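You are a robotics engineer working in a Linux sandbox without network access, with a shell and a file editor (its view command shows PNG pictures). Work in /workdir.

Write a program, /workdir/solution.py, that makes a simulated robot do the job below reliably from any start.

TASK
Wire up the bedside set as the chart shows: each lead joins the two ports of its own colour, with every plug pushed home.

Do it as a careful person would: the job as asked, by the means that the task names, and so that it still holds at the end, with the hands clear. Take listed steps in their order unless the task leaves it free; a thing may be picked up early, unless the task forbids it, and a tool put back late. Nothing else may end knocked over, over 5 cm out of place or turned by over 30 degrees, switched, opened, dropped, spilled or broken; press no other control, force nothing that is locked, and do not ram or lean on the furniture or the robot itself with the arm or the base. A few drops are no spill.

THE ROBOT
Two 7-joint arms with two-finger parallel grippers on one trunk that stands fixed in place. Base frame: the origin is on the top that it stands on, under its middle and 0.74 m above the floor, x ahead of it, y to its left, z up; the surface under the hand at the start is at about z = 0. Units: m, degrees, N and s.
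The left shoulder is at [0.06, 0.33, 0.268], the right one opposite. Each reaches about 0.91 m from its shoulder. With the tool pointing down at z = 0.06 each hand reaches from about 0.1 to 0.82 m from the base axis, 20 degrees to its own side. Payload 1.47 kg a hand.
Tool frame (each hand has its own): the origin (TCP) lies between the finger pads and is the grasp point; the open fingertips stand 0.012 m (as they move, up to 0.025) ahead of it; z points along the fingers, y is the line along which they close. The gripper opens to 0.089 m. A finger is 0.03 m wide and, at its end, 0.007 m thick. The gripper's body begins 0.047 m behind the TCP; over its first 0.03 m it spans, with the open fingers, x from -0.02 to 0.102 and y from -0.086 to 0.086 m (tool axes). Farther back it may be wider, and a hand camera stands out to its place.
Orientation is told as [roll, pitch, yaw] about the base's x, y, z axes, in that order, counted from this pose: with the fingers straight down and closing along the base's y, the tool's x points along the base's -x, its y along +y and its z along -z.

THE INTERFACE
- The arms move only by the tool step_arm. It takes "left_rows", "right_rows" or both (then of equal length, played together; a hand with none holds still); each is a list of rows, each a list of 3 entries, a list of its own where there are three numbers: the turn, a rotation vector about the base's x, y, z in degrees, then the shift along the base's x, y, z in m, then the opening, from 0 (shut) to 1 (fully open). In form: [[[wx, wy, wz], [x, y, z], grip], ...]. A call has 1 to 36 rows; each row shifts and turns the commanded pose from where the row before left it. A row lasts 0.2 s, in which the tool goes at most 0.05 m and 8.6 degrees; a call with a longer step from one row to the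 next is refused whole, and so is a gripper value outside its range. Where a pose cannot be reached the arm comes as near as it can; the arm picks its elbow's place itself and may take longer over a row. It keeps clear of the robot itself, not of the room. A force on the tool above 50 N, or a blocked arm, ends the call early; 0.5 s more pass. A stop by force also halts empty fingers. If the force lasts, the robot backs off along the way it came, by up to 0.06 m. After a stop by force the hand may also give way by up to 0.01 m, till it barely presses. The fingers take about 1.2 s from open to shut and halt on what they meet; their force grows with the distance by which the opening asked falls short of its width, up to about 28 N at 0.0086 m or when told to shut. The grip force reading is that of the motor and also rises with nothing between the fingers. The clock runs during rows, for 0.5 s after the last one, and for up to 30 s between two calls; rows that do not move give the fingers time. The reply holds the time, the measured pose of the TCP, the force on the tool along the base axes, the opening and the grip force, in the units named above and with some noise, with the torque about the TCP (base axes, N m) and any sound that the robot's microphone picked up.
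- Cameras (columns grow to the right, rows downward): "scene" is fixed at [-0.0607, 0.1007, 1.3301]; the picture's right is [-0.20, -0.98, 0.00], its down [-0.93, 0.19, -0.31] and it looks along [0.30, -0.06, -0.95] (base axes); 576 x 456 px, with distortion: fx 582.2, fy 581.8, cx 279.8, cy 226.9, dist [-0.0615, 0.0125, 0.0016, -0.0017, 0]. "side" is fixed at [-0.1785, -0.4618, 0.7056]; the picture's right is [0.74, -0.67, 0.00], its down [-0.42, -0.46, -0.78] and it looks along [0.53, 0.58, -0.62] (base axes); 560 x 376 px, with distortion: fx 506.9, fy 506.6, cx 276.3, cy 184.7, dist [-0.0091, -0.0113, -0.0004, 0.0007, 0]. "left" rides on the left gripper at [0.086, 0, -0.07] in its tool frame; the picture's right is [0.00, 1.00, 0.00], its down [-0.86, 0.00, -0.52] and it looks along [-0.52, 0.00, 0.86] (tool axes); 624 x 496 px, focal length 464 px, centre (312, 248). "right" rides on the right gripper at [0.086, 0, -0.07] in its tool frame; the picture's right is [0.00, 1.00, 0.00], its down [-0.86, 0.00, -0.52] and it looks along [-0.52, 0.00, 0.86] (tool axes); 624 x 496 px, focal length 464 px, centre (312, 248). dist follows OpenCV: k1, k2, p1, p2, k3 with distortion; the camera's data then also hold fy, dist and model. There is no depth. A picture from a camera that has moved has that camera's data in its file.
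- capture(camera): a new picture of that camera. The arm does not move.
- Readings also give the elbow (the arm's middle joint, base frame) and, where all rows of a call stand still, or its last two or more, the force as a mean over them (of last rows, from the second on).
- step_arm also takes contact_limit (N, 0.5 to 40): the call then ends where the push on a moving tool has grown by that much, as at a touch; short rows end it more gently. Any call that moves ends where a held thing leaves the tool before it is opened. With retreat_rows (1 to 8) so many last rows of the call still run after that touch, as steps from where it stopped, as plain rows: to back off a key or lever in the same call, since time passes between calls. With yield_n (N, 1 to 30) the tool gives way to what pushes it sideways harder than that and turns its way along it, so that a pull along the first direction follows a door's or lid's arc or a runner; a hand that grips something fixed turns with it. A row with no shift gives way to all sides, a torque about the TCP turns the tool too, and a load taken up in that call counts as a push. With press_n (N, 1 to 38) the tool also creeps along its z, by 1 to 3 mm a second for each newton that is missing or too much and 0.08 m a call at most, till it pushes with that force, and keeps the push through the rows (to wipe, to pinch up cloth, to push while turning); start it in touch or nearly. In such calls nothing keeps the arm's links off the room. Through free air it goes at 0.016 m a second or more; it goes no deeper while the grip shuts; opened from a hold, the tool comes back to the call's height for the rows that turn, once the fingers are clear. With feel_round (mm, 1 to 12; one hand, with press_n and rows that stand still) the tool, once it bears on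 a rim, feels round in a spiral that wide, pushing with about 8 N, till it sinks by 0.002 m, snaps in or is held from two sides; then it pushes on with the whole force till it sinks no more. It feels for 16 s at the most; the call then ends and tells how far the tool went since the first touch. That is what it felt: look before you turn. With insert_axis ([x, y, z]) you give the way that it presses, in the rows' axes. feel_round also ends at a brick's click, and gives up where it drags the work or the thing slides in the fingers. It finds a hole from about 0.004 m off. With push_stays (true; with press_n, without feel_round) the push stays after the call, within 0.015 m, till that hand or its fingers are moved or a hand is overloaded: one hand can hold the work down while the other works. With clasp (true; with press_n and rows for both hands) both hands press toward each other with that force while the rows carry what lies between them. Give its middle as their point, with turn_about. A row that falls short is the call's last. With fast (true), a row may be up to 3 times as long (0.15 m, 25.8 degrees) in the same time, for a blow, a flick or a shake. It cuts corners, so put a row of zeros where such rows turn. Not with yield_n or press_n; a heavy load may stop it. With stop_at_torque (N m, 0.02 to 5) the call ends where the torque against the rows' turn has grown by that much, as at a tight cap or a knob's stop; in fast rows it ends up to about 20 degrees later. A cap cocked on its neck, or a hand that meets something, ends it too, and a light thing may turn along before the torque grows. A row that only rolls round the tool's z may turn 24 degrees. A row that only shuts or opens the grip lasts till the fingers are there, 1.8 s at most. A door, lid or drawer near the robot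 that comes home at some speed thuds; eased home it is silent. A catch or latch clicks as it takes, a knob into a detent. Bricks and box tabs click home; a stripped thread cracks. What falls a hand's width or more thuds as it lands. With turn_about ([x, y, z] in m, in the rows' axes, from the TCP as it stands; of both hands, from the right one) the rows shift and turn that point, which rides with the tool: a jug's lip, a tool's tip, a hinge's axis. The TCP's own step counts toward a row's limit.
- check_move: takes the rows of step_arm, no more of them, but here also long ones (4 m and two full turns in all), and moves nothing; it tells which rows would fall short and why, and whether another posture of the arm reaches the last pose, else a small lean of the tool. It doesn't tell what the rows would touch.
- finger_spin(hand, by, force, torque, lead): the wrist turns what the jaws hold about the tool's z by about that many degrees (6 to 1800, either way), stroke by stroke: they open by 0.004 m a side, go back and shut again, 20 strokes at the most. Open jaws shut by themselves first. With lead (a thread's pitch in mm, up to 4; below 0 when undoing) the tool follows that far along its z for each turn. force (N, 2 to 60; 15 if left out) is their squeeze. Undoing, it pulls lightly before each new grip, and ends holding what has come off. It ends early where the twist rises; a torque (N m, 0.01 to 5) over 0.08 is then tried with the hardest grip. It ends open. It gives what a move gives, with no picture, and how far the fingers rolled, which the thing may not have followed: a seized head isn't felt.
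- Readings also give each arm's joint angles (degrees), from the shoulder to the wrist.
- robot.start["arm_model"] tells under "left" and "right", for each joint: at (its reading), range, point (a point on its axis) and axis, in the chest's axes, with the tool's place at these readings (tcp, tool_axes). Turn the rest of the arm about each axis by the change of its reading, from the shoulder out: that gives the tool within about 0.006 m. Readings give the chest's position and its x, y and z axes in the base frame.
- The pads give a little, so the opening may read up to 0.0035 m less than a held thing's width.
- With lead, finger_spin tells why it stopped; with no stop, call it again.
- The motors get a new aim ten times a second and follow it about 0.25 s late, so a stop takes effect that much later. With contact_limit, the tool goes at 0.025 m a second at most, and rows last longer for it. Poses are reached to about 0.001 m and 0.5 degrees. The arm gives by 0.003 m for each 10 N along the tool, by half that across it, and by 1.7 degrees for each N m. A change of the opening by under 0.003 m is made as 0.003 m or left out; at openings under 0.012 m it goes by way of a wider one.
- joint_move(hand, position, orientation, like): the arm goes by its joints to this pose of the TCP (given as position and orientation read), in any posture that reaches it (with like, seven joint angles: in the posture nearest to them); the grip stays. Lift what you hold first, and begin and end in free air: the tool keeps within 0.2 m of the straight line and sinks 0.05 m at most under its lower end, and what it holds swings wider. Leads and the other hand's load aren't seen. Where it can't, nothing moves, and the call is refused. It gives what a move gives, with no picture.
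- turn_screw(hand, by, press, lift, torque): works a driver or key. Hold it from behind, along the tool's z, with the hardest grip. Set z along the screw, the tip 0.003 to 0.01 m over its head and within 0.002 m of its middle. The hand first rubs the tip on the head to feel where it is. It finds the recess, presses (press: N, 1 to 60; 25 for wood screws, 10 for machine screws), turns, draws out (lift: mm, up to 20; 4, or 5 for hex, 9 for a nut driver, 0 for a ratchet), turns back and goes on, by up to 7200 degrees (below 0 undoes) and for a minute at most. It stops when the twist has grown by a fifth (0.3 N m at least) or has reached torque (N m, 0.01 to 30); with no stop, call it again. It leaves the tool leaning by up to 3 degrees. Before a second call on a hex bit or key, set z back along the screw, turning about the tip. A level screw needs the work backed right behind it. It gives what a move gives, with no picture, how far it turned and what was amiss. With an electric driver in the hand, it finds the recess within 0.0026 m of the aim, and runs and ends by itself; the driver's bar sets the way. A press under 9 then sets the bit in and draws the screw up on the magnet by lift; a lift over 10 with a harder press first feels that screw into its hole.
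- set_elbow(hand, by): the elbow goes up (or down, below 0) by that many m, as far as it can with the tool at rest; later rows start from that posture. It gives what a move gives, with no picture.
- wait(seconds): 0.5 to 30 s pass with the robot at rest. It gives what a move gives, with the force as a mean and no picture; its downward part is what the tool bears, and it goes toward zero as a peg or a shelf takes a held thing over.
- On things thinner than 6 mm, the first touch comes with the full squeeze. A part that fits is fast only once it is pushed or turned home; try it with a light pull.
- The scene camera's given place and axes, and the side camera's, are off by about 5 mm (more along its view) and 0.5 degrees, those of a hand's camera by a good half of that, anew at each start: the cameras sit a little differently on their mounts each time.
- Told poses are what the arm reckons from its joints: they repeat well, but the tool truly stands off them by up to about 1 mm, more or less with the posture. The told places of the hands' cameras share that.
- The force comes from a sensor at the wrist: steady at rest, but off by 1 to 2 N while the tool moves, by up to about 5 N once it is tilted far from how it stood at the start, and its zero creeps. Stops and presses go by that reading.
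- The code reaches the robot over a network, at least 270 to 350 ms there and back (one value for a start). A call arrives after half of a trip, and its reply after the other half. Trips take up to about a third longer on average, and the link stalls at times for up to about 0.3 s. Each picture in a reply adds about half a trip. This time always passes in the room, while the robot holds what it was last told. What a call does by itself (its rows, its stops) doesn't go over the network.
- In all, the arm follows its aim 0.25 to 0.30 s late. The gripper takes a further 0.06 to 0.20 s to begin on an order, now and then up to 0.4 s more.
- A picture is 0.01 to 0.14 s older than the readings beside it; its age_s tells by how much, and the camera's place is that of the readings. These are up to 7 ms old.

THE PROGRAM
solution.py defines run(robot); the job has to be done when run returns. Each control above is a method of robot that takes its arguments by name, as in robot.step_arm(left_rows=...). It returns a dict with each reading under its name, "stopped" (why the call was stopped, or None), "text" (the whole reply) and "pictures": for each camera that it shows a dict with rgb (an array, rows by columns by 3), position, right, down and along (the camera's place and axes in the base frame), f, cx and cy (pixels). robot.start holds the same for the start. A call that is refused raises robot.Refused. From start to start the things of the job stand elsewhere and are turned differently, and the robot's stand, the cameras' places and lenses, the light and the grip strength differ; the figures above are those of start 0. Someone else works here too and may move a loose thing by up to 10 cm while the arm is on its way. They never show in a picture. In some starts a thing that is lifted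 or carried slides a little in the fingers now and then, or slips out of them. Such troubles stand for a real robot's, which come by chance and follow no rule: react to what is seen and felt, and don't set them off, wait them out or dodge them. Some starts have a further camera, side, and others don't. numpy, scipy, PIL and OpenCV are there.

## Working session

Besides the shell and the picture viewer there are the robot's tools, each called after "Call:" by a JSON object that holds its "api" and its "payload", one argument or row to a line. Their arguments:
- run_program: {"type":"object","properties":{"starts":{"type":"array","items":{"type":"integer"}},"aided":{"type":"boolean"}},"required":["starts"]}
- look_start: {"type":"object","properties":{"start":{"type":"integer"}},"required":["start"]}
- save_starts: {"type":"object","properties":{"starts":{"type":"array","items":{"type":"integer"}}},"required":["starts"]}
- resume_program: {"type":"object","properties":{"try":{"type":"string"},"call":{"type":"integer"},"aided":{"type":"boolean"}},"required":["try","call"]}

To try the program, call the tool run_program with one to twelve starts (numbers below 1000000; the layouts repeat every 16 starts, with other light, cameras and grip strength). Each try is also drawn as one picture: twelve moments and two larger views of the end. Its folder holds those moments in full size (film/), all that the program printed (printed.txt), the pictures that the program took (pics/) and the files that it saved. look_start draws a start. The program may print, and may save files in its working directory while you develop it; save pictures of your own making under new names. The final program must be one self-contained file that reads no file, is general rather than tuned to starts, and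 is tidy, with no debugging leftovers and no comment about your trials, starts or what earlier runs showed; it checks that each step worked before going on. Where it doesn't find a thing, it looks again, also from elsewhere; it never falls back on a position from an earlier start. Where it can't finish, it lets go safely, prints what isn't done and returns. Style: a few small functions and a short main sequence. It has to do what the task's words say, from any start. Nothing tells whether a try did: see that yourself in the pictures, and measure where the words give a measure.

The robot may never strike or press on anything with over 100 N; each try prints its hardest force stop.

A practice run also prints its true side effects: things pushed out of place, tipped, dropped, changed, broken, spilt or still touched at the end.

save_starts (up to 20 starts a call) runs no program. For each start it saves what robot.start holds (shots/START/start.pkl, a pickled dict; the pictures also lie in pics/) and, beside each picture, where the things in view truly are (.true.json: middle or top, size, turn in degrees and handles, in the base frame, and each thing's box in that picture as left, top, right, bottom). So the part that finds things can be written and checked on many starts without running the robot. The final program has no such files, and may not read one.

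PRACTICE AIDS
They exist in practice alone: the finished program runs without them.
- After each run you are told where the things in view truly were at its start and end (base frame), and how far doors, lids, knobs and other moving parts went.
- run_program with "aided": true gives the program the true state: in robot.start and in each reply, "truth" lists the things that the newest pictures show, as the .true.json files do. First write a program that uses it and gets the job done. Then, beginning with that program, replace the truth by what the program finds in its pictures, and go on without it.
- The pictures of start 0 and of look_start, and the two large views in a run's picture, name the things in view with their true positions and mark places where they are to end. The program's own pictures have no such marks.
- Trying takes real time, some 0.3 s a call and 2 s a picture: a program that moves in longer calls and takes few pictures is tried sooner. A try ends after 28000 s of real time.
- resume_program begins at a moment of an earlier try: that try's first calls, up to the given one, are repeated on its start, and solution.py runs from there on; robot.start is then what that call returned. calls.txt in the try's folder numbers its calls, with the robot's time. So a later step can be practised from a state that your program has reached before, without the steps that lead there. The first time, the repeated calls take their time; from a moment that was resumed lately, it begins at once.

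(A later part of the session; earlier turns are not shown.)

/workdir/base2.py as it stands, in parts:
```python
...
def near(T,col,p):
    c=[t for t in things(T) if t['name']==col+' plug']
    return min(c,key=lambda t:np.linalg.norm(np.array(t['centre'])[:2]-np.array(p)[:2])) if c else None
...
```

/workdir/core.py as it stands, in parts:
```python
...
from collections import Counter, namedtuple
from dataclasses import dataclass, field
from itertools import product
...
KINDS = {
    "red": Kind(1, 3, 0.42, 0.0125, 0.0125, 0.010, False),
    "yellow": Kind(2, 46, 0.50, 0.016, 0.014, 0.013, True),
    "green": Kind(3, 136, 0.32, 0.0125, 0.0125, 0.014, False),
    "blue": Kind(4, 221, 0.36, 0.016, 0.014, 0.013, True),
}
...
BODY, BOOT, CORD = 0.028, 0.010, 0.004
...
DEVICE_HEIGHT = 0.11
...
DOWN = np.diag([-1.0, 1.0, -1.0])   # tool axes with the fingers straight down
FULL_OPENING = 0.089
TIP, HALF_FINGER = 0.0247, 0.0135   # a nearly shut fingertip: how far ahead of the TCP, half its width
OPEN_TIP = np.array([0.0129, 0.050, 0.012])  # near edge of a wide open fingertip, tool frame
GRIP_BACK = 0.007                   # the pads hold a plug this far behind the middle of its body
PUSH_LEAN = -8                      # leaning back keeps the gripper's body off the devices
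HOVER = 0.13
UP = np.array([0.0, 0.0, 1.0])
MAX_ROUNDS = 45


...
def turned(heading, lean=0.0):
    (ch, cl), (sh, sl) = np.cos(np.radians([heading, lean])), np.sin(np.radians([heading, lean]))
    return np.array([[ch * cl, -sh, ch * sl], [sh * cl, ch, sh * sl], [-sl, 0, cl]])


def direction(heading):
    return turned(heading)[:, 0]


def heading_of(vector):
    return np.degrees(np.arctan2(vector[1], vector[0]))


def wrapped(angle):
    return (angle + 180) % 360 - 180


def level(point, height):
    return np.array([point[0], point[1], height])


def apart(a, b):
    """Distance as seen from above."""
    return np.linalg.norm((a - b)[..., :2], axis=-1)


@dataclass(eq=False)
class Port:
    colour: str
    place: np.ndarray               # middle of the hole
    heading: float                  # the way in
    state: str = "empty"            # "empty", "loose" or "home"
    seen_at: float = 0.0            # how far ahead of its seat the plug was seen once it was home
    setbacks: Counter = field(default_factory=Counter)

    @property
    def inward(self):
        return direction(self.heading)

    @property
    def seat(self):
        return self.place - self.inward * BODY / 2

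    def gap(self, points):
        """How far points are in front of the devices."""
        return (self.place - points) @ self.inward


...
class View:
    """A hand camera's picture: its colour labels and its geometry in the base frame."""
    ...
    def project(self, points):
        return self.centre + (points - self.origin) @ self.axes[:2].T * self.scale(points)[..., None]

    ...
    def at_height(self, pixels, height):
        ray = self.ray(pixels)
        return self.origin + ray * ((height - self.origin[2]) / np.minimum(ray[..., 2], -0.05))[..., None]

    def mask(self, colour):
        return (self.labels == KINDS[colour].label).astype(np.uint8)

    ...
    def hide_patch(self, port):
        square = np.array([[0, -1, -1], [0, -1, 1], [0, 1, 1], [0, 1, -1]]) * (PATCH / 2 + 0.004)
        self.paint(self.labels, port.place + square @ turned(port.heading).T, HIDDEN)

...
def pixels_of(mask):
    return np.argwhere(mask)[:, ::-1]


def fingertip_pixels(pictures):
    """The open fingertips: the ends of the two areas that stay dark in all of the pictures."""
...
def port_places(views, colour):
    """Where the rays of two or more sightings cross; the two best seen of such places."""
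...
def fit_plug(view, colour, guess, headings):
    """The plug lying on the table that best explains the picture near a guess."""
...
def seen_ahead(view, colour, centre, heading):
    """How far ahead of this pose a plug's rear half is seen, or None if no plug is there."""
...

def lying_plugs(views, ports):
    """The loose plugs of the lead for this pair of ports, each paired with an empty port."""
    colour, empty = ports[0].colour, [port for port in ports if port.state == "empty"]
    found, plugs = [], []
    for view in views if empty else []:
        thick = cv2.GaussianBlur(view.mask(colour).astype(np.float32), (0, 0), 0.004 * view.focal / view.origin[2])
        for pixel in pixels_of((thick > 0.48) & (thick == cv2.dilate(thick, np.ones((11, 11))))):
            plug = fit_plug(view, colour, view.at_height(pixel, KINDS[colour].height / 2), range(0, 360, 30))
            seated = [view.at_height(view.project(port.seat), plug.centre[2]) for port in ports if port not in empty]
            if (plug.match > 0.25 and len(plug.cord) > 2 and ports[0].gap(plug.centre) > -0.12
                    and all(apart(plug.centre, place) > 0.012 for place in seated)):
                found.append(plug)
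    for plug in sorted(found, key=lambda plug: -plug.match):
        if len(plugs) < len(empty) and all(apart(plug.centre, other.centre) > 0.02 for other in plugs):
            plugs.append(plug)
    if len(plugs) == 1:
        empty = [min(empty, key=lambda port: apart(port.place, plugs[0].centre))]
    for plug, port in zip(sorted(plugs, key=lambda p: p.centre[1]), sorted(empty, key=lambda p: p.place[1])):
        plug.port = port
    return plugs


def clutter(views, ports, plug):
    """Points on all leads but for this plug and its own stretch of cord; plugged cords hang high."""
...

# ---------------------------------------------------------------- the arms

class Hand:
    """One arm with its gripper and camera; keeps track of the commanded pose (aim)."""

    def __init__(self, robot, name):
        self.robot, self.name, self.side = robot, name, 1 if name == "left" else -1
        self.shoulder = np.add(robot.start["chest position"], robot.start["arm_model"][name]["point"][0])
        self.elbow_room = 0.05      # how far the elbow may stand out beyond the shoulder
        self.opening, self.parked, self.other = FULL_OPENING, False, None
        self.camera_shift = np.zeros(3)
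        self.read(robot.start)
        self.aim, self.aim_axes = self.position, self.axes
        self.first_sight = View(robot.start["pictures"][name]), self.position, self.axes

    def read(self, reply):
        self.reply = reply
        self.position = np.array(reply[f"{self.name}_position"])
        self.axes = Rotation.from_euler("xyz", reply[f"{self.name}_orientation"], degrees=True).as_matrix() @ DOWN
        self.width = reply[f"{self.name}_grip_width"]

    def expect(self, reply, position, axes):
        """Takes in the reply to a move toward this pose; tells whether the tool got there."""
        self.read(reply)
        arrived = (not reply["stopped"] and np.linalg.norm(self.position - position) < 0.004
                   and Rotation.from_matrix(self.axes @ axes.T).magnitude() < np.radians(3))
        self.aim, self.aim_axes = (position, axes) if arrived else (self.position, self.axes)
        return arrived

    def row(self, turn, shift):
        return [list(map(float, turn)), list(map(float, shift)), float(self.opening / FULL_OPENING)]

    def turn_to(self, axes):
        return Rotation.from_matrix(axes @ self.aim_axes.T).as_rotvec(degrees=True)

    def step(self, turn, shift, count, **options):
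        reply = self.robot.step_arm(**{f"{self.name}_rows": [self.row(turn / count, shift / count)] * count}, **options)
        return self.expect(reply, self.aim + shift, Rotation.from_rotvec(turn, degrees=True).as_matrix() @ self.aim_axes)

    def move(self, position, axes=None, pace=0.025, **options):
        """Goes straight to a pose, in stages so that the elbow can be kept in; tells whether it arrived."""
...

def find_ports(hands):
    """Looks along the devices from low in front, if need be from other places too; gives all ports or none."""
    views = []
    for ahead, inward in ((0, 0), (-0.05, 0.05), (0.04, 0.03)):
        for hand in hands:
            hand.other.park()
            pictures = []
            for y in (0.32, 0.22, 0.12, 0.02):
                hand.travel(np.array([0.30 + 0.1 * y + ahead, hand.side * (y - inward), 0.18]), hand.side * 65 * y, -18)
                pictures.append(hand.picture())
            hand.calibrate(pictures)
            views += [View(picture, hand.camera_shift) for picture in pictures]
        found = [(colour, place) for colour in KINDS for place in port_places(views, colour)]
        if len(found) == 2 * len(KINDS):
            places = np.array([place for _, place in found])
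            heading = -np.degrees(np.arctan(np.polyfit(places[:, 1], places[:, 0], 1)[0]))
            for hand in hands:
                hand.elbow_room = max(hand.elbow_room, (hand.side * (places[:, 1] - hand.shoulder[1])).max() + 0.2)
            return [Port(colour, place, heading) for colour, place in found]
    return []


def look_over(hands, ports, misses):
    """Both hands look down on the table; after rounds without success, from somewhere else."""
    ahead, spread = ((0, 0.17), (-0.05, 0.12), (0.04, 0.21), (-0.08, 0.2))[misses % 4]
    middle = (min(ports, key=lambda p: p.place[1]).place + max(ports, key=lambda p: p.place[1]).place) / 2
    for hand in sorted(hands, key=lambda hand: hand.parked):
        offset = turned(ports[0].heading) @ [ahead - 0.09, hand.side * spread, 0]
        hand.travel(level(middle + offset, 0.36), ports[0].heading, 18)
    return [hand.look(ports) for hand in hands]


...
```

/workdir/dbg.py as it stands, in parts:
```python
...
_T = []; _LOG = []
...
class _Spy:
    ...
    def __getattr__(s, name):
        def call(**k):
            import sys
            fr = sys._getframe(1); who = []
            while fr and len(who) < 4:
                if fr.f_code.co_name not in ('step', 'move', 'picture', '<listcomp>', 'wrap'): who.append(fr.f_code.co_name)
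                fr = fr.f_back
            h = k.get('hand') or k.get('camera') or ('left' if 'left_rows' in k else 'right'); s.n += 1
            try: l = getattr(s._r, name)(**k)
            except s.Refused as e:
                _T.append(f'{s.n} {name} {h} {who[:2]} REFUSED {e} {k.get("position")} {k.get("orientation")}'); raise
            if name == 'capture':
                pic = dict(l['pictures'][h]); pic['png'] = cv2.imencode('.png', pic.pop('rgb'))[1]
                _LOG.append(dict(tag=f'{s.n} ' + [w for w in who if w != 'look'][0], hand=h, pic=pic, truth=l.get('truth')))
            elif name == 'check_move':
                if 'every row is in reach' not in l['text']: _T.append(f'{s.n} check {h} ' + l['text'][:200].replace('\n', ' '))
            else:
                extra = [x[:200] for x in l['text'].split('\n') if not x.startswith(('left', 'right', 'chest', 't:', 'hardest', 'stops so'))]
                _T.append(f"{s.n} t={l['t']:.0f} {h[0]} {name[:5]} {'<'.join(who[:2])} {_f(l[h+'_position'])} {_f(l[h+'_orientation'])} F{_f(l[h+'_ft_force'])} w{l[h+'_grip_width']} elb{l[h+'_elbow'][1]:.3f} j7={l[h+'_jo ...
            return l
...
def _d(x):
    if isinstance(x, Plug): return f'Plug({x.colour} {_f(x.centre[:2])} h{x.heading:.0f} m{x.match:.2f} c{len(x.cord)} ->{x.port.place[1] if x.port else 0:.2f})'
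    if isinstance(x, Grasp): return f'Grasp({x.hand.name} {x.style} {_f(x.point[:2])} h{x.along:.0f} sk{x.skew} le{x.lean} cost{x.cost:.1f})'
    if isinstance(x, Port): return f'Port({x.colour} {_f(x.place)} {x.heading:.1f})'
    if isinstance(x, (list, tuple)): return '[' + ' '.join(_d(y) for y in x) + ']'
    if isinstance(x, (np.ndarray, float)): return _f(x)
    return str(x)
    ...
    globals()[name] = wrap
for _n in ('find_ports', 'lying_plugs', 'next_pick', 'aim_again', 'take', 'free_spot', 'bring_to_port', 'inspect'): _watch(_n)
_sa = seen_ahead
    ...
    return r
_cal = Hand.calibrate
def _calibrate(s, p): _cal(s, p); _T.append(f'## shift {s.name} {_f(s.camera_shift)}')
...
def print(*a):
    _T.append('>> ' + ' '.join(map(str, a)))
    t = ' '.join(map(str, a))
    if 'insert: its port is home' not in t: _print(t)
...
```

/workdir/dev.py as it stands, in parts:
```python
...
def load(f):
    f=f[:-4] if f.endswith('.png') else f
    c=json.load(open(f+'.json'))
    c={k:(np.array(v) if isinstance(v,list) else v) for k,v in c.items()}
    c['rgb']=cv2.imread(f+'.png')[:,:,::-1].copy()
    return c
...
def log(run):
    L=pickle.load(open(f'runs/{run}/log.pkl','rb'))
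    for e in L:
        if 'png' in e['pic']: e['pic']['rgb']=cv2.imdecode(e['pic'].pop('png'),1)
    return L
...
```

```bash
cd /workdir && cp core.py core_v1.py && python3 - <<'E'
s=open('core.py').read()
head=s[:s.index('# ---------------------------------------------------------------- the arms')]
head=head.replace('''HOVER = 0.13
''','''HOVER = 0.16
''').replace('''UP = np.array([0.0, 0.0, 1.0])
MAX_ROUNDS = 45
''','''UP, STILL = np.array([0.0, 0.0, 1.0]), np.zeros(3)
MAX_ROUNDS = 45
''')
head=head.replace('''@dataclass(eq=False)
class Port:''','''Pose = namedtuple("Pose", "position axes")


def tool_pose(position, heading, lean):
    return Pose(np.array(position), turned(heading, lean) @ DOWN)


def at_level(pose, height):
    return Pose(level(pose.position, height), pose.axes)


@dataclass(eq=False)
class Port:''')
head=head.replace('''    seen_at: float = 0.0            # how far ahead of its seat the plug was seen once it was home
''','''    depth: float = 0.0018           # how far ahead of its seat the plug is seen when it is home
''')
old=head[head.index('def lying_plugs('):head.index('    for plug in sorted(found, key=lambda plug: -plug.match):')]
head=head.replace(old,'''def is_loose(plug, view, ports):
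    """Whether a fit is a plug on the table, and neither a plugged one nor a mark on a device."""
    plugged = [view.at_height(view.project(port.seat + ahead * port.inward), plug.centre[2])
               for port in ports if port.state != "empty" for ahead in (-0.01, 0, 0.01, 0.02)]
    return (plug.match > 0.25 and len(plug.cord) > 2 and ports[0].gap(plug.centre) > -0.12
            and ports[0].gap(np.array(plug.cord)).max() > 0.025
            and all(apart(plug.centre, place) > 0.012 for place in plugged))


def lying_plugs(views, ports):
    """The loose plugs of the lead for this pair of ports, each paired with an empty port."""
    colour, empty = ports[0].colour, [port for port in ports if port.state == "empty"]
    found, plugs = [], []
    for view in views if empty else []:
        thick = cv2.GaussianBlur(view.mask(colour).astype(np.float32), (0, 0), 0.004 * view.focal / view.origin[2])
        for pixel in pixels_of((thick > 0.48) & (thick == cv2.dilate(thick, np.ones((11, 11))))):
            plug = fit_plug(view, colour, view.at_height(pixel, KINDS[colour].height / 2), range(0, 360, 30))
            if is_loose(plug, view, ports):
                found.append(plug)
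''')
tail='''# ---------------------------------------------------------------- the arms

class Arm:
    """An arm's kinematics, worked out for many postures (rows of seven joint angles) at once."""

    def __init__(self, start, name):
        model = start["arm_model"][name]
        self.side = 1 if name == "left" else -1
        self.rest, self.limits = np.array(model["at"]), np.array(model["range"])
        self.points = np.vstack([model["point"], model["tcp"]]) + start["chest position"]
        self.joint_axes, self.tool_axes = np.array(model["axis"]), np.array(model["tool_axes"]).T
        self.shoulder = self.points[0]
        self.outer_limit = self.side * self.shoulder[1] + 0.05  # the joints stay within this, off the side walls

    def frames(self, postures):
        """The places of the joints and the TCP, the joints' axes and the tool's axes."""
        turn, points, axes = np.eye(3), [np.tile(self.shoulder, (len(postures), 1))], []
        for n, angles in enumerate((postures - self.rest).T):
            turn = turn @ Rotation.from_rotvec(np.outer(angles, self.joint_axes[n]), degrees=True).as_matrix()
            axes.append(turn @ self.joint_axes[n])
            points.append(points[-1] + turn @ (self.points[n + 1] - self.points[n]))
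        return np.stack(points, axis=1), np.stack(axes, axis=1), turn @ self.tool_axes

    def strain(self, postures, points):
        """Grows near the joints' limits, the side walls and the camera mast; infinite if too near."""
        to_limits = np.minimum(postures - self.limits[:, 0], self.limits[:, 1] - postures) - 5
        to_wall = self.outer_limit - self.side * points[:, 3:5, 1]
        to_mast = apart(points[:, 3:5], STILL) - 0.2
        ease = np.hstack([to_limits / 10, to_wall / 0.04, to_mast / 0.04])
        return np.where(ease < 0, np.inf, np.maximum(1 - ease, 0) ** 2).sum(axis=1)

    def follow(self, postures, poses):
        """Leads postures through poses with the least joint motion, as rows do: (postures, worst strain)."""
        worst = np.zeros(len(postures))
        for position, axes in poses:
            for _ in range(25):
                points, joint_axes, tool_axes = self.frames(postures)
                worst = np.maximum(worst, self.strain(postures, points))
                turn = Rotation.from_matrix(axes @ tool_axes.swapaxes(1, 2)).as_rotvec()
                error = np.hstack([position - points[:, 7], turn])
                steps = np.linalg.norm(error * [25, 25, 25, 4, 4, 4], axis=1)
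                if steps.max() < 0.03:
                    break
                jacobian = np.dstack([np.cross(joint_axes, points[:, 7:] - points[:, :7]), joint_axes])
                change = (error / np.maximum(steps, 1)[:, None])[:, None] @ np.linalg.pinv(jacobian, 0.01)
                postures = postures + np.degrees(change[:, 0])
            worst[steps >= 0.03] = np.inf
        return postures, worst

    def bearing(self, position):
        """How far the arm has to swing inward to face a point."""
        return -self.side * heading_of(position - self.shoulder)

    def best_posture(self, poses):
        """The posture at the first pose from which rows lead most easily through the others, or None."""
        bearing, heading = self.bearing(poses[0].position), heading_of(-poses[0].axes[:, 0])
        swivels = np.arange(-72.0, 73, 12)
        seeds = np.array([[bearing + s, -30, -s, 135, 0, 60, bearing + self.side * heading - 180] for s in swivels])
        postures = wrapped(self.follow(seeds, poses[:1])[0])
        cost = self.follow(postures, poses)[1] + np.abs(swivels) / 200
        return postures[cost.argmin()] if np.isfinite(cost.min()) else None

    def reaches(self, poses):
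        return self.best_posture(poses) is not None


class Hand:
    """One arm with its gripper and camera; keeps track of the commanded pose (aim)."""

    def __init__(self, robot, name):
        self.robot, self.name, self.arm = robot, name, Arm(robot.start, name)
        self.opening, self.parked, self.other = FULL_OPENING, False, None
        self.camera_shift = np.zeros(3)
        self.read(robot.start)
        self.aim, self.aim_axes = self.position, self.axes
        self.first_sight = View(robot.start["pictures"][name]), self.position, self.axes

    def read(self, reply):
        self.reply = reply
        self.position = np.array(reply[f"{self.name}_position"])
        self.axes = Rotation.from_euler("xyz", reply[f"{self.name}_orientation"], degrees=True).as_matrix() @ DOWN
        self.width = reply[f"{self.name}_grip_width"]

    def expect(self, reply, position, axes):
        """Takes in the reply to a move toward this pose; tells whether the tool got there."""
        self.read(reply)
        arrived = (not reply["stopped"] and np.linalg.norm(self.position - position) < 0.004
                   and Rotation.from_matrix(self.axes @ axes.T).magnitude() < np.radians(3))
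        self.aim, self.aim_axes = (position, axes) if arrived else (self.position, self.axes)
        return arrived

    def row(self, turn, shift):
        return [turn.tolist(), shift.tolist(), float(self.opening / FULL_OPENING)]

    def step(self, turn, shift, count, **options):
        rows = [self.row(turn / count, shift / count)] * count
        reply = self.robot.step_arm(**{f"{self.name}_rows": rows}, **options)
        axes = Rotation.from_rotvec(turn, degrees=True).as_matrix() @ self.aim_axes
        return self.expect(reply, self.aim + shift, axes)

    def move(self, position, axes=None, pace=0.025, **options):
        """Goes straight to a pose, by at most pace in a row; tells whether it arrived."""
        turn, shift = STILL if axes is None else turn_between(self.aim_axes, axes), position - self.aim
        count = int(max(np.linalg.norm(shift) / pace, np.linalg.norm(turn) / 8)) + 1
        return self.step(turn, shift, min(count, 36), **options)

    def grip(self, opening):
        self.opening = opening
        self.step(STILL, STILL, 1)

    def can_follow(self, poses):
        """The robot's own word on whether rows lead through these poses."""
        rows = [self.row(turn_between(a.axes, b.axes), b.position - a.position)
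                for a, b in zip([Pose(self.aim, self.aim_axes)] + poses, poses)]
        return "every row is in reach" in self.robot.check_move(**{f"{self.name}_rows": rows})["text"]

    def travel(self, pose, then=()):
        """Goes through free air to a pose, in a posture fit for the poses that follow; tells whether it arrived."""
        posture = self.arm.best_posture([pose, *then])
        if posture is None:
            return False
        self.parked = False
        orientation = Rotation.from_matrix(pose.axes @ DOWN).as_euler("xyz", degrees=True)
        try:
            reply = self.robot.joint_move(hand=self.name, position=pose.position.tolist(),
                                          orientation=orientation.tolist(), like=posture.tolist())
        except self.robot.Refused:
            return False
        return self.expect(reply, *pose)

    def park(self):
        if not self.parked:
            self.parked = self.travel(tool_pose([0.40, self.arm.side * 0.29, 0.58], self.arm.side * 30, 0))

    def withdraw(self, opening):
        """Lets go and rises clear; where a taut cord clings to the fingers, gives way to it first."""
        self.grip(opening)
        back = level(self.aim_axes[:, 0], 0)
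        self.move(self.aim + 0.04 * UP + 0.003 * back, contact_limit=3)
        for _ in range(6):
            pull = level(self.reply[f"{self.name}_ft_force"], 0)
            if np.linalg.norm(pull) > 2.5:
                self.move(self.aim + 0.015 * direction(heading_of(pull)), contact_limit=4)
            if self.move(level(self.aim + 0.01 * back, HOVER), contact_limit=3):
                break
        else:
            self.move(level(self.aim, HOVER), pace=0.003)
        self.grip(FULL_OPENING)

    def picture(self):
        return self.robot.capture(camera=self.name)["pictures"][self.name]

    def look(self, ports=()):
        view = View(self.picture(), self.camera_shift)
        for port in ports:
            view.hide_patch(port)
        return view

    def calibrate(self, pictures):
        """Finds how far the camera sits off its told place from where it sees the open fingertips."""
        (view, position, axes), tips = self.first_sight, fingertip_pixels(pictures)
        points = position + OPEN_TIP * [[1, -1, 1], [1, 1, 1]] @ axes.T
        if len(tips) == 2:
            fit = least_squares(lambda shift: (view.project(points - shift @ view.axes) - tips).ravel(), np.zeros(3))
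            if np.abs(fit.fun).max() < 6 and np.linalg.norm(fit.x) < 0.018:
                self.camera_shift = fit.x


# ---------------------------------------------------------------- choosing what to take, and how

@dataclass(eq=False)
class Grasp:
    hand: Hand
    style: str                      # "insert", or to move it first: "carry" (by the plug), "drag" (by the cord)
    point: np.ndarray               # on the lead, between the pads
    along: float                    # heading of the lead there
    skew: float                     # the fingers' heading against it
    lean: float
    width: float
    cost: float = 0.0
    end: Pose = None                # where the tool lets go again

    @property
    def heading(self):
        return wrapped(self.along + self.skew)

    @property
    def opening(self):
        return max(self.width + 0.009, 0.015) + 2 * HALF_FINGER * abs(np.sin(np.radians(self.skew)))

    def pose(self, point, heading):
        """The tool's pose that has the held point here; on the table, the fingertips just clear it."""
        axes = turned(heading, self.lean) @ DOWN
        rise = -TIP * axes[2, 2] + HALF_FINGER * abs(axes[2, 0]) + 0.0007 - self.point[2]
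        return Pose(point + axes[:, 2] * rise / axes[2, 2], axes)

    @property
    def start(self):
        return self.pose(self.point, self.heading)

    @property
    def carry_height(self):
        return self.start.position[2] + (0.012 if self.style == "drag" else 0.05)

    def seated(self, port):
        return self.pose(port.seat - GRIP_BACK * port.inward, port.heading)

    def route(self, end):
        """The poses that the tool goes through, from above the lead to above where it lets go."""
        run_up = 0.06 * end.axes[:, 0] if self.style == "insert" else 0
        return [at_level(self.start, HOVER), self.start, at_level(self.start, self.carry_height),
                Pose(level(end.position + run_up, self.carry_height), end.axes), end, at_level(end, HOVER)]


def clear_of_devices(grasp, port):
    (position, axes), side = grasp.start, grasp.opening / 2
    corners = np.array([[-HALF_FINGER, side + 0.008, TIP], [-0.016, side + 0.03, -0.02],
                        [-0.02, 0.06, -0.05], [0.11, 0.06, -0.05], [-0.04, 0.02, -0.08]])
    corners = position + np.vstack([corners, corners * [1, -1, 1]]) @ axes.T
    return port.gap(corners[corners[:, 2] < DEVICE_HEIGHT]).min() > 0.004


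def crowding(grasp, points):
    """A cost for other things where the fingers go, or across the nose of a plug that is to go in."""
    along, across, _ = ((points - grasp.point) @ turned(grasp.heading)).T
    beside = np.abs(across) - grasp.opening / 2 - 0.006 - 0.25 * points[:, 2]
    room = np.maximum(np.abs(along) - HALF_FINGER - 0.002, beside)
    if grasp.style == "insert":
        room = np.minimum(room, np.maximum(np.abs(along - 0.015) - 0.022, np.abs(across) - grasp.width / 2))
    least = np.sort(np.append(room, [1, 1, 1]))[2] * 1000
    return np.clip(2 - least, 0, 4) + 0.3 * max(-least, 0)


def holds(plug):
    """Where a plug's lead may be held: (style, point, heading there, width, lean, cost)."""
    width, way, cord = KINDS[plug.colour].width, direction(plug.heading), plug.cord
    yield "insert", plug.centre - GRIP_BACK * way, plug.heading, width, PUSH_LEAN, 0.0
    for back, lean in product((GRIP_BACK, 0.016), (PUSH_LEAN, 0, 20)):
        yield "carry", plug.centre - back * way, plug.heading, width, lean, 1.0 + 20 * back + 0.02 * abs(lean)
    for n in range(2, len(cord) - 2, 2):
        yield "drag", cord[n], heading_of(cord[n - 2] - cord[n + 2]), CORD, 0, 1.7 + 0.1 * n


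def grasps(hands, plug, points):
    """All ways for these hands to take a plug's lead, the most promising first."""
    port, options = plug.port, []
    points = points[apart(points, plug.centre) < 0.23]
    for (style, point, along, width, lean, cost), hand, skew in product(holds(plug), hands, range(-24, 25, 8)):
        grasp = Grasp(hand, style, point, along, skew, lean, width)
        if 0.17 < apart(point, hand.arm.shoulder) < 0.72 and clear_of_devices(grasp, port):
            bearing = hand.arm.bearing(point)
            stretch = 0.004 * bearing + 0.15 * max(bearing - 58, 0)
            grasp.cost = cost + 0.03 * abs(skew) + stretch + crowding(grasp, points) + port.setbacks[hand.name, style]
            options.append(grasp)
    return sorted(options, key=lambda grasp: grasp.cost)


def room_around(places, points):
    """For each row of places, how far the nearest of the points is from them."""
    return cKDTree(np.vstack([points[:, :2], [9, 9]])).query(places[..., :2])[0].min(axis=-1)


def free_spot(grasp, plug, points, turn):
    """Where to let go for the plug to lie clear before its port, turned by so much: (cost, tool's pose)."""
    port, mate = plug.port, plug.port.mate
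    grid = np.array(list(product(np.arange(-0.21, -0.055, 0.01), np.arange(-0.15, 0.155, 0.01), [0])))
    spots = level(port.place, plug.centre[2]) + grid @ turned(port.heading).T
    ends = spots + turned(turn) @ (grasp.point - plug.centre)
    shifts, lengths = ends - grasp.point, apart(ends, grasp.point)
    outlines = spots[:, None] + np.outer(np.linspace(-0.03, 0.03, 5), direction(plug.heading + turn))
    costs = 100 * np.maximum(0.035 - room_around(outlines, points), 0)
    costs += 5 * apart(grid, np.array([-0.08, 0, 0])) + 3 * lengths + 0.02 * abs(plug.heading + turn - port.heading)
    costs += 50 * np.maximum(0.26 - apart(ends, grasp.hand.arm.shoulder), 0)
    if mate.state != "empty":
        tether = max(apart(port.place, mate.place) + 0.04, apart(plug.centre, mate.seat) - 0.02)
        costs += 100 * np.maximum(apart(spots, mate.seat) - tether, 0)
    if grasp.style == "drag":
        pulled = shifts @ direction(heading_of(grasp.point - plug.centre))
        ways = grasp.point + shifts[:, None] * np.linspace(0.2, 1, 8)[:, None]
        costs += 100 * np.maximum(np.maximum(0.03, 0.75 * lengths) - pulled, 0)
        costs += 150 * np.maximum(0.025 - room_around(ways, points[points[:, 2] > 0.007]), 0)
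    return costs.min(), grasp.pose(ends[costs.argmin()], grasp.along + turn)


def end_choices(grasp, plug, points):
    """Where this grasp may take the plug, each as (cost, tool's pose)."""
    if grasp.style == "insert":
        yield 0, grasp.seated(plug.port)
    elif grasp.hand.arm.reaches([at_level(grasp.start, HOVER), grasp.start]):
        for part in (1, 0.5, 0):
            yield free_spot(grasp, plug, points, part * wrapped(plug.port.heading - plug.heading))


def best_grasp(options, plug, points):
    """The cheapest of the options that the arm can see through to the end, or None."""
    best = None
    for grasp in options:
        if best and grasp.cost > best.cost - 0.5:
            break
        for cost, end in end_choices(grasp, plug, points):
            if best and grasp.cost + cost >= best.cost:
                break
            if grasp.hand.arm.reaches(grasp.route(end)):
                best = replace(grasp, cost=grasp.cost + cost, end=end)
    return best


def covered_plugs(plug, plugs):
    """How many other plugs the cord is likely to come to lie on once this plug is in."""
    port, mate = plug.port, plug.port.mate
    end, heading = next(((p.centre, p.heading) for p in plugs if p.port is mate), (mate.seat, mate.heading))
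    bow, t = 0.09 + 0.5 * apart(port.place, mate.place), np.linspace(0, 1, 50)[:, None]
    curve = ((1 - t) ** 3 * port.seat + 3 * t * (1 - t) ** 2 * (port.seat - bow * port.inward)
             + 3 * t ** 2 * (1 - t) * (end - bow * direction(heading)) + t ** 3 * end)
    curve = np.vstack([curve[:25], port.place - t * 0.12 * port.inward])
    return sum(apart(curve, p.centre).min() < 0.032 for p in plugs if p.colour != plug.colour)


def next_pick(hands, views, plugs, ports):
    """The plug to deal with next and its grasp: first those that must be moved, then those near the devices."""
    picks = []
    for plug in plugs:
        points = clutter(views, ports, plug)
        options = grasps(hands, plug, points)
        grasp = best_grasp(options, plug, points)
        if grasp:
            rank = grasp.cost + 4 * plug.port.gap(plug.centre)
            if grasp.style == "insert":
                rank += 3 * covered_plugs(plug, plugs)
            elif not best_grasp([option for option in options if option.style == "insert"], plug, points):
                rank -= 5
            picks.append((rank, plug, grasp))
    return min(picks, key=lambda pick: pick[0])[1:] if picks else (None, None)


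# ---------------------------------------------------------------- handling a plug

def pinched(grasp):
    """Whether the fingers are as far apart as the thing that they should hold."""
    excess = grasp.hand.width - grasp.width
    return -0.003 < excess < 0.005 if grasp.style == "drag" else -0.0013 < excess < 0.0009


def aim_again(plug, planned, ports):
    """Looks at the plug from close by; gives its grasp anew, or None if it can't be had as planned."""
    hand, port = planned.hand, plug.port
    above, axes = at_level(planned.pose(plug.centre - 0.01 * direction(planned.heading), planned.heading), HOVER)
    if not (hand.travel(Pose(above - port.inward * max(0.03 - port.gap(above), 0), axes))
            or hand.travel(at_level(planned.start, HOVER))):
        return None
    view = hand.look(ports)
    seen = replace(fit_plug(view, plug.colour, plug.centre, [plug.heading]), port=port)
    if seen.match < 0.3:
        return None
    points = clutter([view], ports, seen)
    return best_grasp([grasp for grasp in grasps([hand], seen, points) if grasp.cost < planned.cost + 3], seen, points)


def take(grasp):
    """Lowers the fingers till they touch the table and shuts them; tells whether they hold the lead."""
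    hand, position = grasp.hand, grasp.start.position
    above, *route = grasp.route(grasp.end)
    hand.grip(grasp.opening)
    if not (hand.travel(above, route) and hand.can_follow(route) and hand.move(position + 0.055 * UP)):
        return False
    if hand.move(position + 0.008 * UP, pace=0.005, contact_limit=4):
        hand.move(position - 0.003 * UP, pace=0.002, contact_limit=3)
    if abs(hand.position[2] - position[2]) > 0.003:
        return False
    hand.move(level(position, min(hand.position[2] + 0.0007, position[2] + 0.001)))
    hand.grip(0)
    return pinched(grasp)


def lift(grasp, port):
    hand = grasp.hand
    return hand.move(level(hand.aim - 0.005 * port.inward, grasp.carry_height), contact_limit=6) and pinched(grasp)


def lay_down(hand, pose):
    """Takes what the hand holds to a spot, or not quite as far as the cords let it, and sets it on the table."""
    back = direction(heading_of(hand.aim - pose.position))
    if not hand.move(*at_level(pose, hand.aim[2]), contact_limit=4):
        hand.move(hand.aim + 0.015 * back, contact_limit=4)
    if hand.width > CORD / 2:
        hand.move(level(hand.aim, pose.position[2] + 0.001), pace=0.004, contact_limit=4)


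def bring_to_port(grasp, port):
    """Carries the plug to just before its port; tells whether it is there and still held rightly."""
    hand, (home, axes) = grasp.hand, grasp.end
    if not (hand.move(hand.aim - port.inward * max(0.075 - port.gap(hand.aim), 0), contact_limit=5)
            and hand.move(level(home - 0.06 * port.inward, hand.aim[2]), axes, contact_limit=5)):
        return False
    slid = seen_ahead(hand.look(), port.colour, port.seat + hand.position - home, port.heading)
    if not pinched(grasp) or slid is None or abs(slid - 0.001) > 0.004:
        return False
    return hand.move(home - (KINDS[port.colour].nose + 0.009) * port.inward, contact_limit=5)


def press_on(hand, port):
    """Pushes a plug that is in its hole, letting it find its own line; tells whether it snapped home."""
    hand.step(STILL, STILL, 15, press_n=22, insert_axis=port.inward.tolist(), yield_n=1)
    return "snap" in hand.reply["text"]


def push_home(grasp, port):
    """Feels for the hole and pushes the plug in; tells whether it snapped home."""
    hand, home, nose = grasp.hand, grasp.end.position, KINDS[port.colour].nose
    hand.move(home - (nose - 0.004) * port.inward, pace=0.003, contact_limit=3)
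    hand.step(STILL, STILL, 10, press_n=28, feel_round=min(4 + 2 * port.setbacks["push"], 8),
              insert_axis=port.inward.tolist(), turn_about=(port.place - home).tolist())
    port.setbacks["push"] += 1
    inside = (home - hand.position) @ port.inward < nose - 0.004
    return "snap" in hand.reply["text"] or (inside and press_on(hand, port))


def take_back(grasp, port):
    """Draws the plug away from its port and lays it down before it, for a fresh grip."""
    hand = grasp.hand
    hand.move(hand.aim - port.inward * max(0.055 - port.gap(hand.aim), 0), pace=0.004, contact_limit=20)
    hand.move(level(hand.aim, grasp.carry_height), contact_limit=5)
    lay_down(hand, grasp.pose(level(port.seat - 0.07 * port.inward, grasp.point[2]), port.heading))


def hand_for(hands, port):
    return min(hands, key=lambda hand: apart(hand.arm.shoulder, port.place))


def inspect(hands, port, ports, snapped=False):
    """Sees from close above whether the port has a plug, and as deep as when it snapped home."""
    hand = hand_for(hands, port)
    hand.other.park()
    hand.travel(tool_pose(level(port.place - 0.035 * port.inward, HOVER), port.heading, 18))
    depth = seen_ahead(hand.look(ports), port.colour, port.seat, port.heading)
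    if snapped and depth is not None:
        port.depth = max(depth, -0.001)
    port.state = "empty" if depth is None else "home" if depth > port.depth - 0.0008 else "loose"
    return depth


def work_on(hands, plug, planned, ports):
    """One pick: plugs the plug in, or moves it to where it can be taken. Tells whether it got hold of it."""
    hand, port = planned.hand, plug.port
    hand.other.park()
    grasp = aim_again(plug, planned, ports)
    held = bool(grasp) and take(grasp)
    snapped = False
    if held and not lift(grasp, port):
        lay_down(hand, grasp.start)
    elif held and grasp.style == "insert":
        snapped = bring_to_port(grasp, port) and push_home(grasp, port)
        if not snapped:
            take_back(grasp, port)
    elif held:
        lay_down(hand, grasp.end)
    if grasp:
        hand.withdraw(grasp.opening)
    if held and grasp.style == "insert":
        inspect(hands, port, ports, snapped)
    if port.state == "empty":
        port.setbacks[hand.name, (grasp or planned).style] += 1
    print(f"{port.colour} plug, {hand.name} hand, {grasp.style if held else 'no hold'}: its port is {port.state}")
    return held


def push_again(hands, port, ports):
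    """Takes hold of a plug that sits short of home and pushes it on; if that fails twice, takes it out."""
    hand, kind = hand_for(hands, port), KINDS[port.colour]
    depth = inspect(hands, port, ports)
    if port.state != "loose":
        return
    grasp = Grasp(hand, "insert", kind.height / 2 * UP, port.heading, 0, PUSH_LEAN, kind.width)
    home = grasp.seated(port)
    hold = Pose(home.position + min(depth - 0.001, -0.001) * port.inward, home.axes)
    hand.grip(grasp.opening)
    snapped = False
    if hand.travel(at_level(hold, HOVER), [hold, home]) and hand.move(hold.position, pace=0.005, contact_limit=4):
        hand.grip(0)
        snapped = press_on(hand, port)
        port.setbacks["press"] += not snapped
        if not snapped and port.setbacks["press"] % 2 == 0:
            take_back(grasp, port)
    hand.withdraw(grasp.opening)
    inspect(hands, port, ports, snapped)
    print(f"{port.colour} plug pushed again: its port is {port.state}")


# ---------------------------------------------------------------- the job

def survey(hand, ahead, inward):
    """Views of the devices' fronts from four places low before them."""
    side, pictures = hand.arm.side, []
    hand.other.park()
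    for y in (0.32, 0.22, 0.12, 0.02):
        hand.travel(tool_pose([0.30 + 0.1 * y + ahead, side * (y - inward), 0.18], side * 65 * y, -18))
        pictures.append(hand.picture())
    hand.calibrate(pictures)
    return [View(picture, hand.camera_shift) for picture in pictures]


def find_ports(hands):
    """Looks along the devices, if need be again from other places; gives all ports or none."""
    views = []
    for ahead, inward in ((0, 0), (-0.03, 0.06), (0.04, 0.03)):
        views += [view for hand in hands for view in survey(hand, ahead, inward)]
        found = [(colour, place) for colour in KINDS for place in port_places(views, colour)]
        if len(found) == 2 * len(KINDS):
            places = np.array([place for _, place in found])
            heading = -np.degrees(np.arctan(np.polyfit(places[:, 1], places[:, 0], 1)[0]))
            ports = [Port(colour, place, heading) for colour, place in found]
            for first, second in zip(ports[::2], ports[1::2]):
                first.mate, second.mate = second, first
            return ports
    return []


def look_over(hands, ports, misses):
    """Both hands look down on the table; after rounds without success, from somewhere else."""
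    ahead, spread = ((0, 0.17), (-0.05, 0.12), (0.04, 0.21), (-0.08, 0.2))[misses % 4]
    middle = (min(ports, key=lambda p: p.place[1]).place + max(ports, key=lambda p: p.place[1]).place) / 2
    for hand in sorted(hands, key=lambda hand: hand.parked):
        offset = turned(ports[0].heading) @ [ahead - 0.09, hand.arm.side * spread, 0]
        hand.travel(tool_pose(level(middle + offset, 0.36), ports[0].heading, 18))
    return [hand.look(ports) for hand in hands]


def all_home(hands, ports):
    """The last check: a close look at every port."""
    for port in sorted(ports, key=lambda port: port.place[1]):
        inspect(hands, port, ports)
    return all(port.state == "home" for port in ports)


def wire_up(hands, ports):
    for hand in hands:
        outermost = max(hand.arm.side * port.place[1] for port in ports)
        hand.arm.outer_limit = max(hand.arm.outer_limit, outermost + 0.2)
    misses = 0
    for _ in range(MAX_ROUNDS):
        loose = [port for port in ports if port.state == "loose"]
        if loose:
            push_again(hands, loose[0], ports)
        elif any(port.state == "empty" for port in ports):
            views = look_over(hands, ports, misses)
            plugs = [plug for port in ports[::2] for plug in lying_plugs(views, [port, port.mate])]
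            plug, grasp = next_pick(hands, views, plugs, ports)
            misses = 0 if plug and work_on(hands, plug, grasp, ports) else misses + 1
        elif all_home(hands, ports):
            return


def run(robot):
    hands = [Hand(robot, "left"), Hand(robot, "right")]
    hands[0].other, hands[1].other = hands[1], hands[0]
    ports = find_ports(hands)
    if ports:
        wire_up(hands, ports)
    for hand in hands:
        hand.park()
    undone = [f"{port.colour} port at y = {port.place[1]:.2f} is {port.state}" for port in ports if port.state != "home"]
    if not ports or undone:
        print("Not done:", "; ".join(undone) or "the ports were not all found, so no lead is plugged in")
    else:
        print("All eight plugs are home.")
'''
head=head.replace('from dataclasses import dataclass, field','from dataclasses import dataclass, field, replace')
head=head.replace('''    setbacks: Counter = field(default_factory=Counter)
''','''    mate: "Port" = None             # the port for the lead's other end
    setbacks: Counter = field(default_factory=Counter)
''')
head=head.replace('''Pose = namedtuple("Pose", "position axes")
''','''def turn_between(axes, new_axes):
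    return Rotation.from_matrix(new_axes @ axes.T).as_rotvec(degrees=True)


Pose = namedtuple("Pose", "position axes")
''')
open('core.py','w').write(head+tail)
d=open('dbg.py').read()
d=d.replace("'take', 'free_spot', 'bring_to_port'","'take', 'bring_to_port'")
d=d.replace("cost{x.cost:.1f})'","cost{x.cost:.1f} end{_f(x.end.position[:2]) if x.end else 0} h{heading_of(-x.end.axes[:,0]) if x.end else 0:.0f})'")
d=d.replace("""j7={l[h+'_joint angles'][6]:.0f} {extra or ''}")""","""j7={l[h+'_joint angles'][6]:.0f} {('dq%.0f' % np.abs(np.subtract(k['like'], l[h+'_joint angles'])).max()) if 'like' in k else ''} {extra or ''}")""")
d=d.replace("_cal = Hand.calibrate","""_tr = Hand.travel
def _travel(s, pose, then=()):
    r = _tr(s, pose, then)
    if not r: _T.append(f'## NOTRAVEL {s.name} {_f(pose.position)}')
    return r
Hand.travel = _travel
_cal = Hand.calibrate""").replace("'<listcomp>', 'wrap')","'<listcomp>', 'wrap', '_travel', 'travel')")
open('dbg.py','w').write(d)
E
cat > t_plan.py <<'E'
import pickle,time,sys,types
from dev import *
import core; from core import *
class R:
    def __init__(s,n): s.start=pickle.load(open(f'shots/{n}/start.pkl','rb'))
def _f(a): return np.array2string(np.array(a, float), precision=3, suppress_small=True, separator=',').replace(' ', '')
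for run in sys.argv[1:]:
    n=int(run.split('start')[1])%16; rb=R(n); hands=[Hand(rb,'left'),Hand(rb,'right')]
    L=log(run); views=[]
    for h in hands:
        pics=[e['pic'] for e in L if e['hand']==h.name and ('find_ports' in e['tag'] or 'survey' in e['tag'])]
        views+=[View(p) for p in pics]
    ports=[Port(c,p,0.) for c in KINDS for p in port_places(views,c)]
    for a,b in zip(ports[::2],ports[1::2]): a.mate,b.mate=b,a
    for hand in hands: hand.arm.outer_limit=max(hand.arm.outer_limit,max(hand.arm.side*p.place[1] for p in ports)+0.2)
    V=[View(e['pic']) for e in L if 'look_over' in e['tag']][:2]
    for v in V:
        for p in ports: v.hide_patch(p)
    plugs=[plug for port in ports[::2] for plug in lying_plugs(V,[port,port.mate])]
    print(run,len(ports),[hand_for(hands,p).arm.reaches([tool_pose(level(p.place-0.035*p.inward,HOVER),0,18)]) for p in ports].count(True))
    for plug in plugs:
        t=time.time(); pts=clutter(V,ports,plug); o=grasps(hands,plug,pts); g=best_grasp(o,plug,pts)
        print('  ',plug.colour,_f(plug.centre[:2]),round(plug.heading),len(o),g and (g.hand.name,g.style,g.skew,g.lean,round(g.cost,1),_f(g.end.position[:2]),round(heading_of(-g.end.axes[:,0])),_f(g.hand.arm.best_posture(g.route(g.end)).round())),covered_plugs(plug,plugs),'%.1fs'%(time.time()-t))
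    p,g=next_pick(hands,V,plugs,ports); print('  ->',p.colour,_f(p.centre[:2]),g.style)
E
python3 t_plan.py 012_start34 012_start39 012_start42 012_start43 012_start33 012_start47
```

```text
012_start34 8 8
   red [0.461,-0.165] -2 106 ('right', 'drag', 0, 0, np.float64(3.4), '[0.26,-0.082]', 5, '[28.,-16.,0.,146.,0.,51.,-156.]') 1 0.1s
   red [0.448,-0.402] 13 57 ('right', 'drag', 8, 0, np.float64(4.7), '[0.292,-0.41]', -47, '[-12.,-25.,0.,153.,0.,52.,-167.]') 0 0.4s
   yellow [0.357,0.171] -27 252 ('left', 'insert', 0, -8, np.float64(0.1), '[0.402,0.159]', 0, '[66.,-36.,-38.,157.,-30.,48.,-156.]') 0 0.1s
   yellow [0.316,0.052] -12 266 ('left', 'insert', 0, -8, np.float64(0.2), '[0.401,0.039]', 0, '[46.,-18.,4.,149.,-6.,43.,-137.]') 0 0.1s
   green [0.392,-0.233] 34 178 ('right', 'insert', -24, -8, np.float64(0.8), '[0.4,-0.225]', 0, '[52.,-33.,-36.,155.,-28.,47.,-152.]') 0 0.1s
   green [0.341,-0.124] 16 266 ('right', 'insert', 0, -8, np.float64(0.1), '[0.4,-0.11]', 0, '[36.,-26.,3.,156.,-3.,43.,-156.]') 0 0.1s
   blue [0.37,-0.029] 0 238 ('right', 'insert', 0, -8, np.float64(0.2), '[0.401,-0.011]', 0, '[43.,-7.,4.,138.,-8.,44.,-127.]') 0 0.1s
   blue [0.374,0.294] -14 238 ('left', 'insert', 0, -8, np.float64(0.0), '[0.403,0.294]', 0, '[-28.,-41.,35.,160.,31.,51.,148.]') 0 0.0s
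  -> red [0.461,-0.165] drag
012_start39 8 8
   red [0.307,-0.098] 10 264 ('right', 'insert', 0, -8, np.float64(0.2), '[0.356,-0.108]', 0, '[43.,-27.,4.,157.,-4.,44.,-141.]') 1 0.1s
   red [0.321,-0.331] 26 196 ('right', 'carry', 0, 0, np.float64(1.5), '[0.315,-0.33]', 0, '[-23.,-44.,22.,163.,18.,60.,138.]') 0 0.2s
   yellow [0.288,0.026] -6 182 ('left', 'insert', 0, -8, np.float64(0.2), '[0.355,-0.008]', 0, '[52.,-17.,5.,148.,-7.,44.,-125.]') 0 0.1s
   yellow [0.314,0.147] -22 246 ('left', 'insert', 0, -8, np.float64(0.1), '[0.353,0.112]', 0, '[44.,-35.,-7.,162.,-8.,46.,-159.]') 0 0.1s
   green [0.303,-0.257] 38 217 ('right', 'carry', 0, 0, np.float64(1.4), '[0.314,-0.264]', 0, '[-17.,-50.,33.,163.,27.,65.,135.]') 0 0.2s
   green [0.238,-0.159] 24 189 ('right', 'carry', 0, 0, np.float64(1.5), '[0.294,-0.159]', 0, '[71.,-49.,-26.,164.,-22.,64.,-141.]') 0 0.2s
   blue [0.297,-0.053] 19 266 ('right', 'insert', 0, -8, np.float64(0.2), '[0.357,-0.058]', 0, '[49.,-22.,4.,152.,-4.,43.,-144.]') 0 0.1s
   blue [0.195,0.251] 5 98 ('right', 'insert', 0, -8, np.float64(3.2), '[0.351,0.247]', 0, '[45.,33.,45.,93.,-35.,65.,-85.]') 0 0.0s
  -> red [0.321,-0.331] carry
012_start42 8 8
   red [0.346,-0.196] 32 266 ('right', 'insert', -24, -8, np.float64(0.8), '[0.406,-0.182]', 0, '[25.,-34.,2.,162.,-2.,45.,-160.]') 0 0.1s
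   red [0.275,0.029] 16 168 ('left', 'insert', 0, -8, np.float64(0.2), '[0.403,0.039]', 0, '[75.,-16.,-15.,146.,-16.,49.,-93.]') 1 0.1s
   yellow [0.399,0.293] -37 166 ('left', 'insert', 24, -8, np.float64(0.7), '[0.399,0.259]', 0, '[-30.,-33.,36.,156.,28.,47.,151.]') 0 0.1s
   yellow [0.338,0.183] -22 266 ('left', 'insert', 0, -8, np.float64(0.1), '[0.402,0.139]', 0, '[43.,-36.,-15.,162.,-14.,46.,-163.]') 0 0.1s
   green [0.333,-0.127] 44 266 ('left', 'insert', 0, -8, np.float64(0.5), '[0.404,-0.126]', 0, '[47.,19.,18.,105.,-15.,60.,-64.]') 0 0.2s
   green [0.265,-0.032] 27 266 ('right', 'insert', 0, -8, np.float64(0.2), '[0.402,-0.011]', 0, '[36.,-24.,22.,153.,7.,43.,-155.]') 0 0.1s
   blue [0.288,0.096] -9 266 ('left', 'insert', 0, -8, np.float64(0.2), '[0.403,0.089]', 0, '[46.,-30.,4.,158.,-4.,46.,-137.]') 0 0.1s
   blue [0.341,0.414] -24 112 ('left', 'insert', 0, -8, np.float64(-0.1), '[0.399,0.394]', 0, '[-17.,-38.,-5.,163.,4.,49.,133.]') 0 0.0s
  -> blue [0.341,0.414] insert
012_start43 8 8
   red [0.404,-0.123] 23 176 ('right', 'insert', -16, -8, np.float64(0.6), '[0.4,-0.18]', 0, '[30.,-14.,3.,146.,-4.,41.,-152.]') 1 0.2s
   red [0.371,0.108] 8 238 ('left', 'insert', 0, -8, np.float64(0.1), '[0.399,0.039]', 0, '[34.,-17.,5.,148.,-7.,44.,-128.]') 1 0.1s
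   yellow [0.323,0.182] 0 196 ('left', 'insert', 0, -8, np.float64(0.1), '[0.399,0.138]', 0, '[30.,-37.,3.,163.,-3.,47.,-146.]') 1 0.1s
   yellow [0.342,0.301] -17 266 ('left', 'insert', 0, -8, np.float64(0.0), '[0.399,0.257]', 0, '[36.,-50.,-33.,165.,-30.,55.,-170.]') 0 0.1s
   green [0.302,-0.137] -6 266 ('right', 'drag', 0, 0, np.float64(3.6), '[0.228,-0.155]', -5, '[8.,-40.,35.,158.,25.,59.,-153.]') 1 0.4s
   green [0.333,-0.021] -23 266 ('right', 'insert', 0, -8, np.float64(0.2), '[0.399,-0.011]', 0, '[48.,-7.,6.,138.,-9.,48.,-97.]') 0 0.1s
   blue [0.295,0.067] -4 252 ('left', 'insert', 0, -8, np.float64(0.9), '[0.399,0.088]', 0, '[47.,-23.,5.,153.,-6.,45.,-128.]') 1 0.1s
   blue [0.29,0.401] -12 112 ('left', 'carry', 0, 20, np.float64(1.9), '[0.343,0.391]', -12, '[-7.,-25.,-3.,151.,-9.,73.,162.]') 0 0.4s
  -> blue [0.29,0.401] carry
012_start33 8 8
   red [0.37,-0.374] 5 168 ('right', 'insert', 0, -8, np.float64(-0.0), '[0.405,-0.278]', 0, '[-40.,-40.,32.,161.,29.,51.,143.]') 0 0.1s
   red [0.41,-0.143] -11 184 ('right', 'insert', 8, -8, np.float64(0.4), '[0.404,-0.058]', 0, '[27.,-15.,4.,146.,-5.,42.,-143.]') 1 0.1s
   yellow [0.385,0.18] -39 192 ('right', 'insert', 8, -8, np.float64(0.5), '[0.403,0.163]', 0, '[48.,31.,17.,88.,-18.,64.,-78.]') 0 0.1s
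   yellow [0.318,0.073] -26 266 ('left', 'insert', 0, -8, np.float64(0.2), '[0.404,0.042]', 0, '[44.,-22.,2.,153.,-3.,42.,-157.]') 0 0.1s
   green [0.334,-0.226] 47 266 ('right', 'insert', -24, -8, np.float64(0.8), '[0.405,-0.223]', 0, '[46.,-45.,-27.,164.,-25.,51.,-164.]') 0 0.1s
   green [0.275,-0.137] 22 266 ('right', 'drag', 0, 0, np.float64(4.0), '[0.182,-0.116]', 0, '[53.,-41.,-8.,163.,-6.,58.,-151.]') 0 0.4s
   blue [0.35,-0.009] 8 266 ('right', 'insert', 0, -8, np.float64(0.2), '[0.404,-0.008]', 0, '[47.,-7.,4.,138.,-7.,43.,-132.]') 0 0.1s
   blue [0.303,0.312] -5 217 ('left', 'carry', 0, 0, np.float64(1.3), '[0.338,0.297]', 0, '[-26.,-52.,29.,165.,25.,66.,157.]') 0 0.1s
  -> red [0.37,-0.374] insert
012_start47 8 8
   red [0.413,-0.376] 17 103 ('right', 'insert', -16, -8, np.float64(0.4), '[0.401,-0.278]', 0, '[-41.,-29.,32.,154.,24.,45.,153.]') 0 0.1s
   red [0.401,-0.141] 7 186 ('right', 'insert', 0, -8, np.float64(0.1), '[0.393,-0.06]', 0, '[28.,-17.,3.,148.,-4.,41.,-153.]') 0 0.1s
   yellow [0.343,0.065] -1 210 ('left', 'drag', 8, 0, np.float64(3.4), '[0.263,0.103]', -40, '[69.,-20.,-20.,148.,-9.,52.,-157.]') 0 0.1s
   yellow [0.369,0.179] -18 238 ('left', 'insert', 0, -8, np.float64(0.1), '[0.405,0.155]', 0, '[58.,-31.,-31.,156.,-24.,46.,-153.]') 0 0.1s
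   green [0.374,-0.21] 38 218 ('left', 'insert', 0, -8, np.float64(0.6), '[0.4,-0.223]', 0, '[52.,36.,16.,78.,-19.,69.,-69.]') 0 0.1s
   green [0.345,-0.136] -5 266 ('right', 'drag', 0, 0, np.float64(2.3), '[0.275,-0.106]', 2, '[39.,-25.,0.,153.,-0.,52.,-138.]') 1 0.1s
   blue [0.246,-0.032] -17 168 ('right', 'insert', -24, -8, np.float64(1.7), '[0.395,-0.011]', 0, '[79.,-17.,-15.,145.,-15.,54.,-65.]') 0 0.1s
   blue [0.342,0.275] -30 245 ('left', 'insert', 0, -8, np.float64(0.0), '[0.405,0.29]', 0, '[-21.,-47.,31.,164.,32.,56.,134.]') 0 0.1s
  -> red [0.401,-0.141] insert
```

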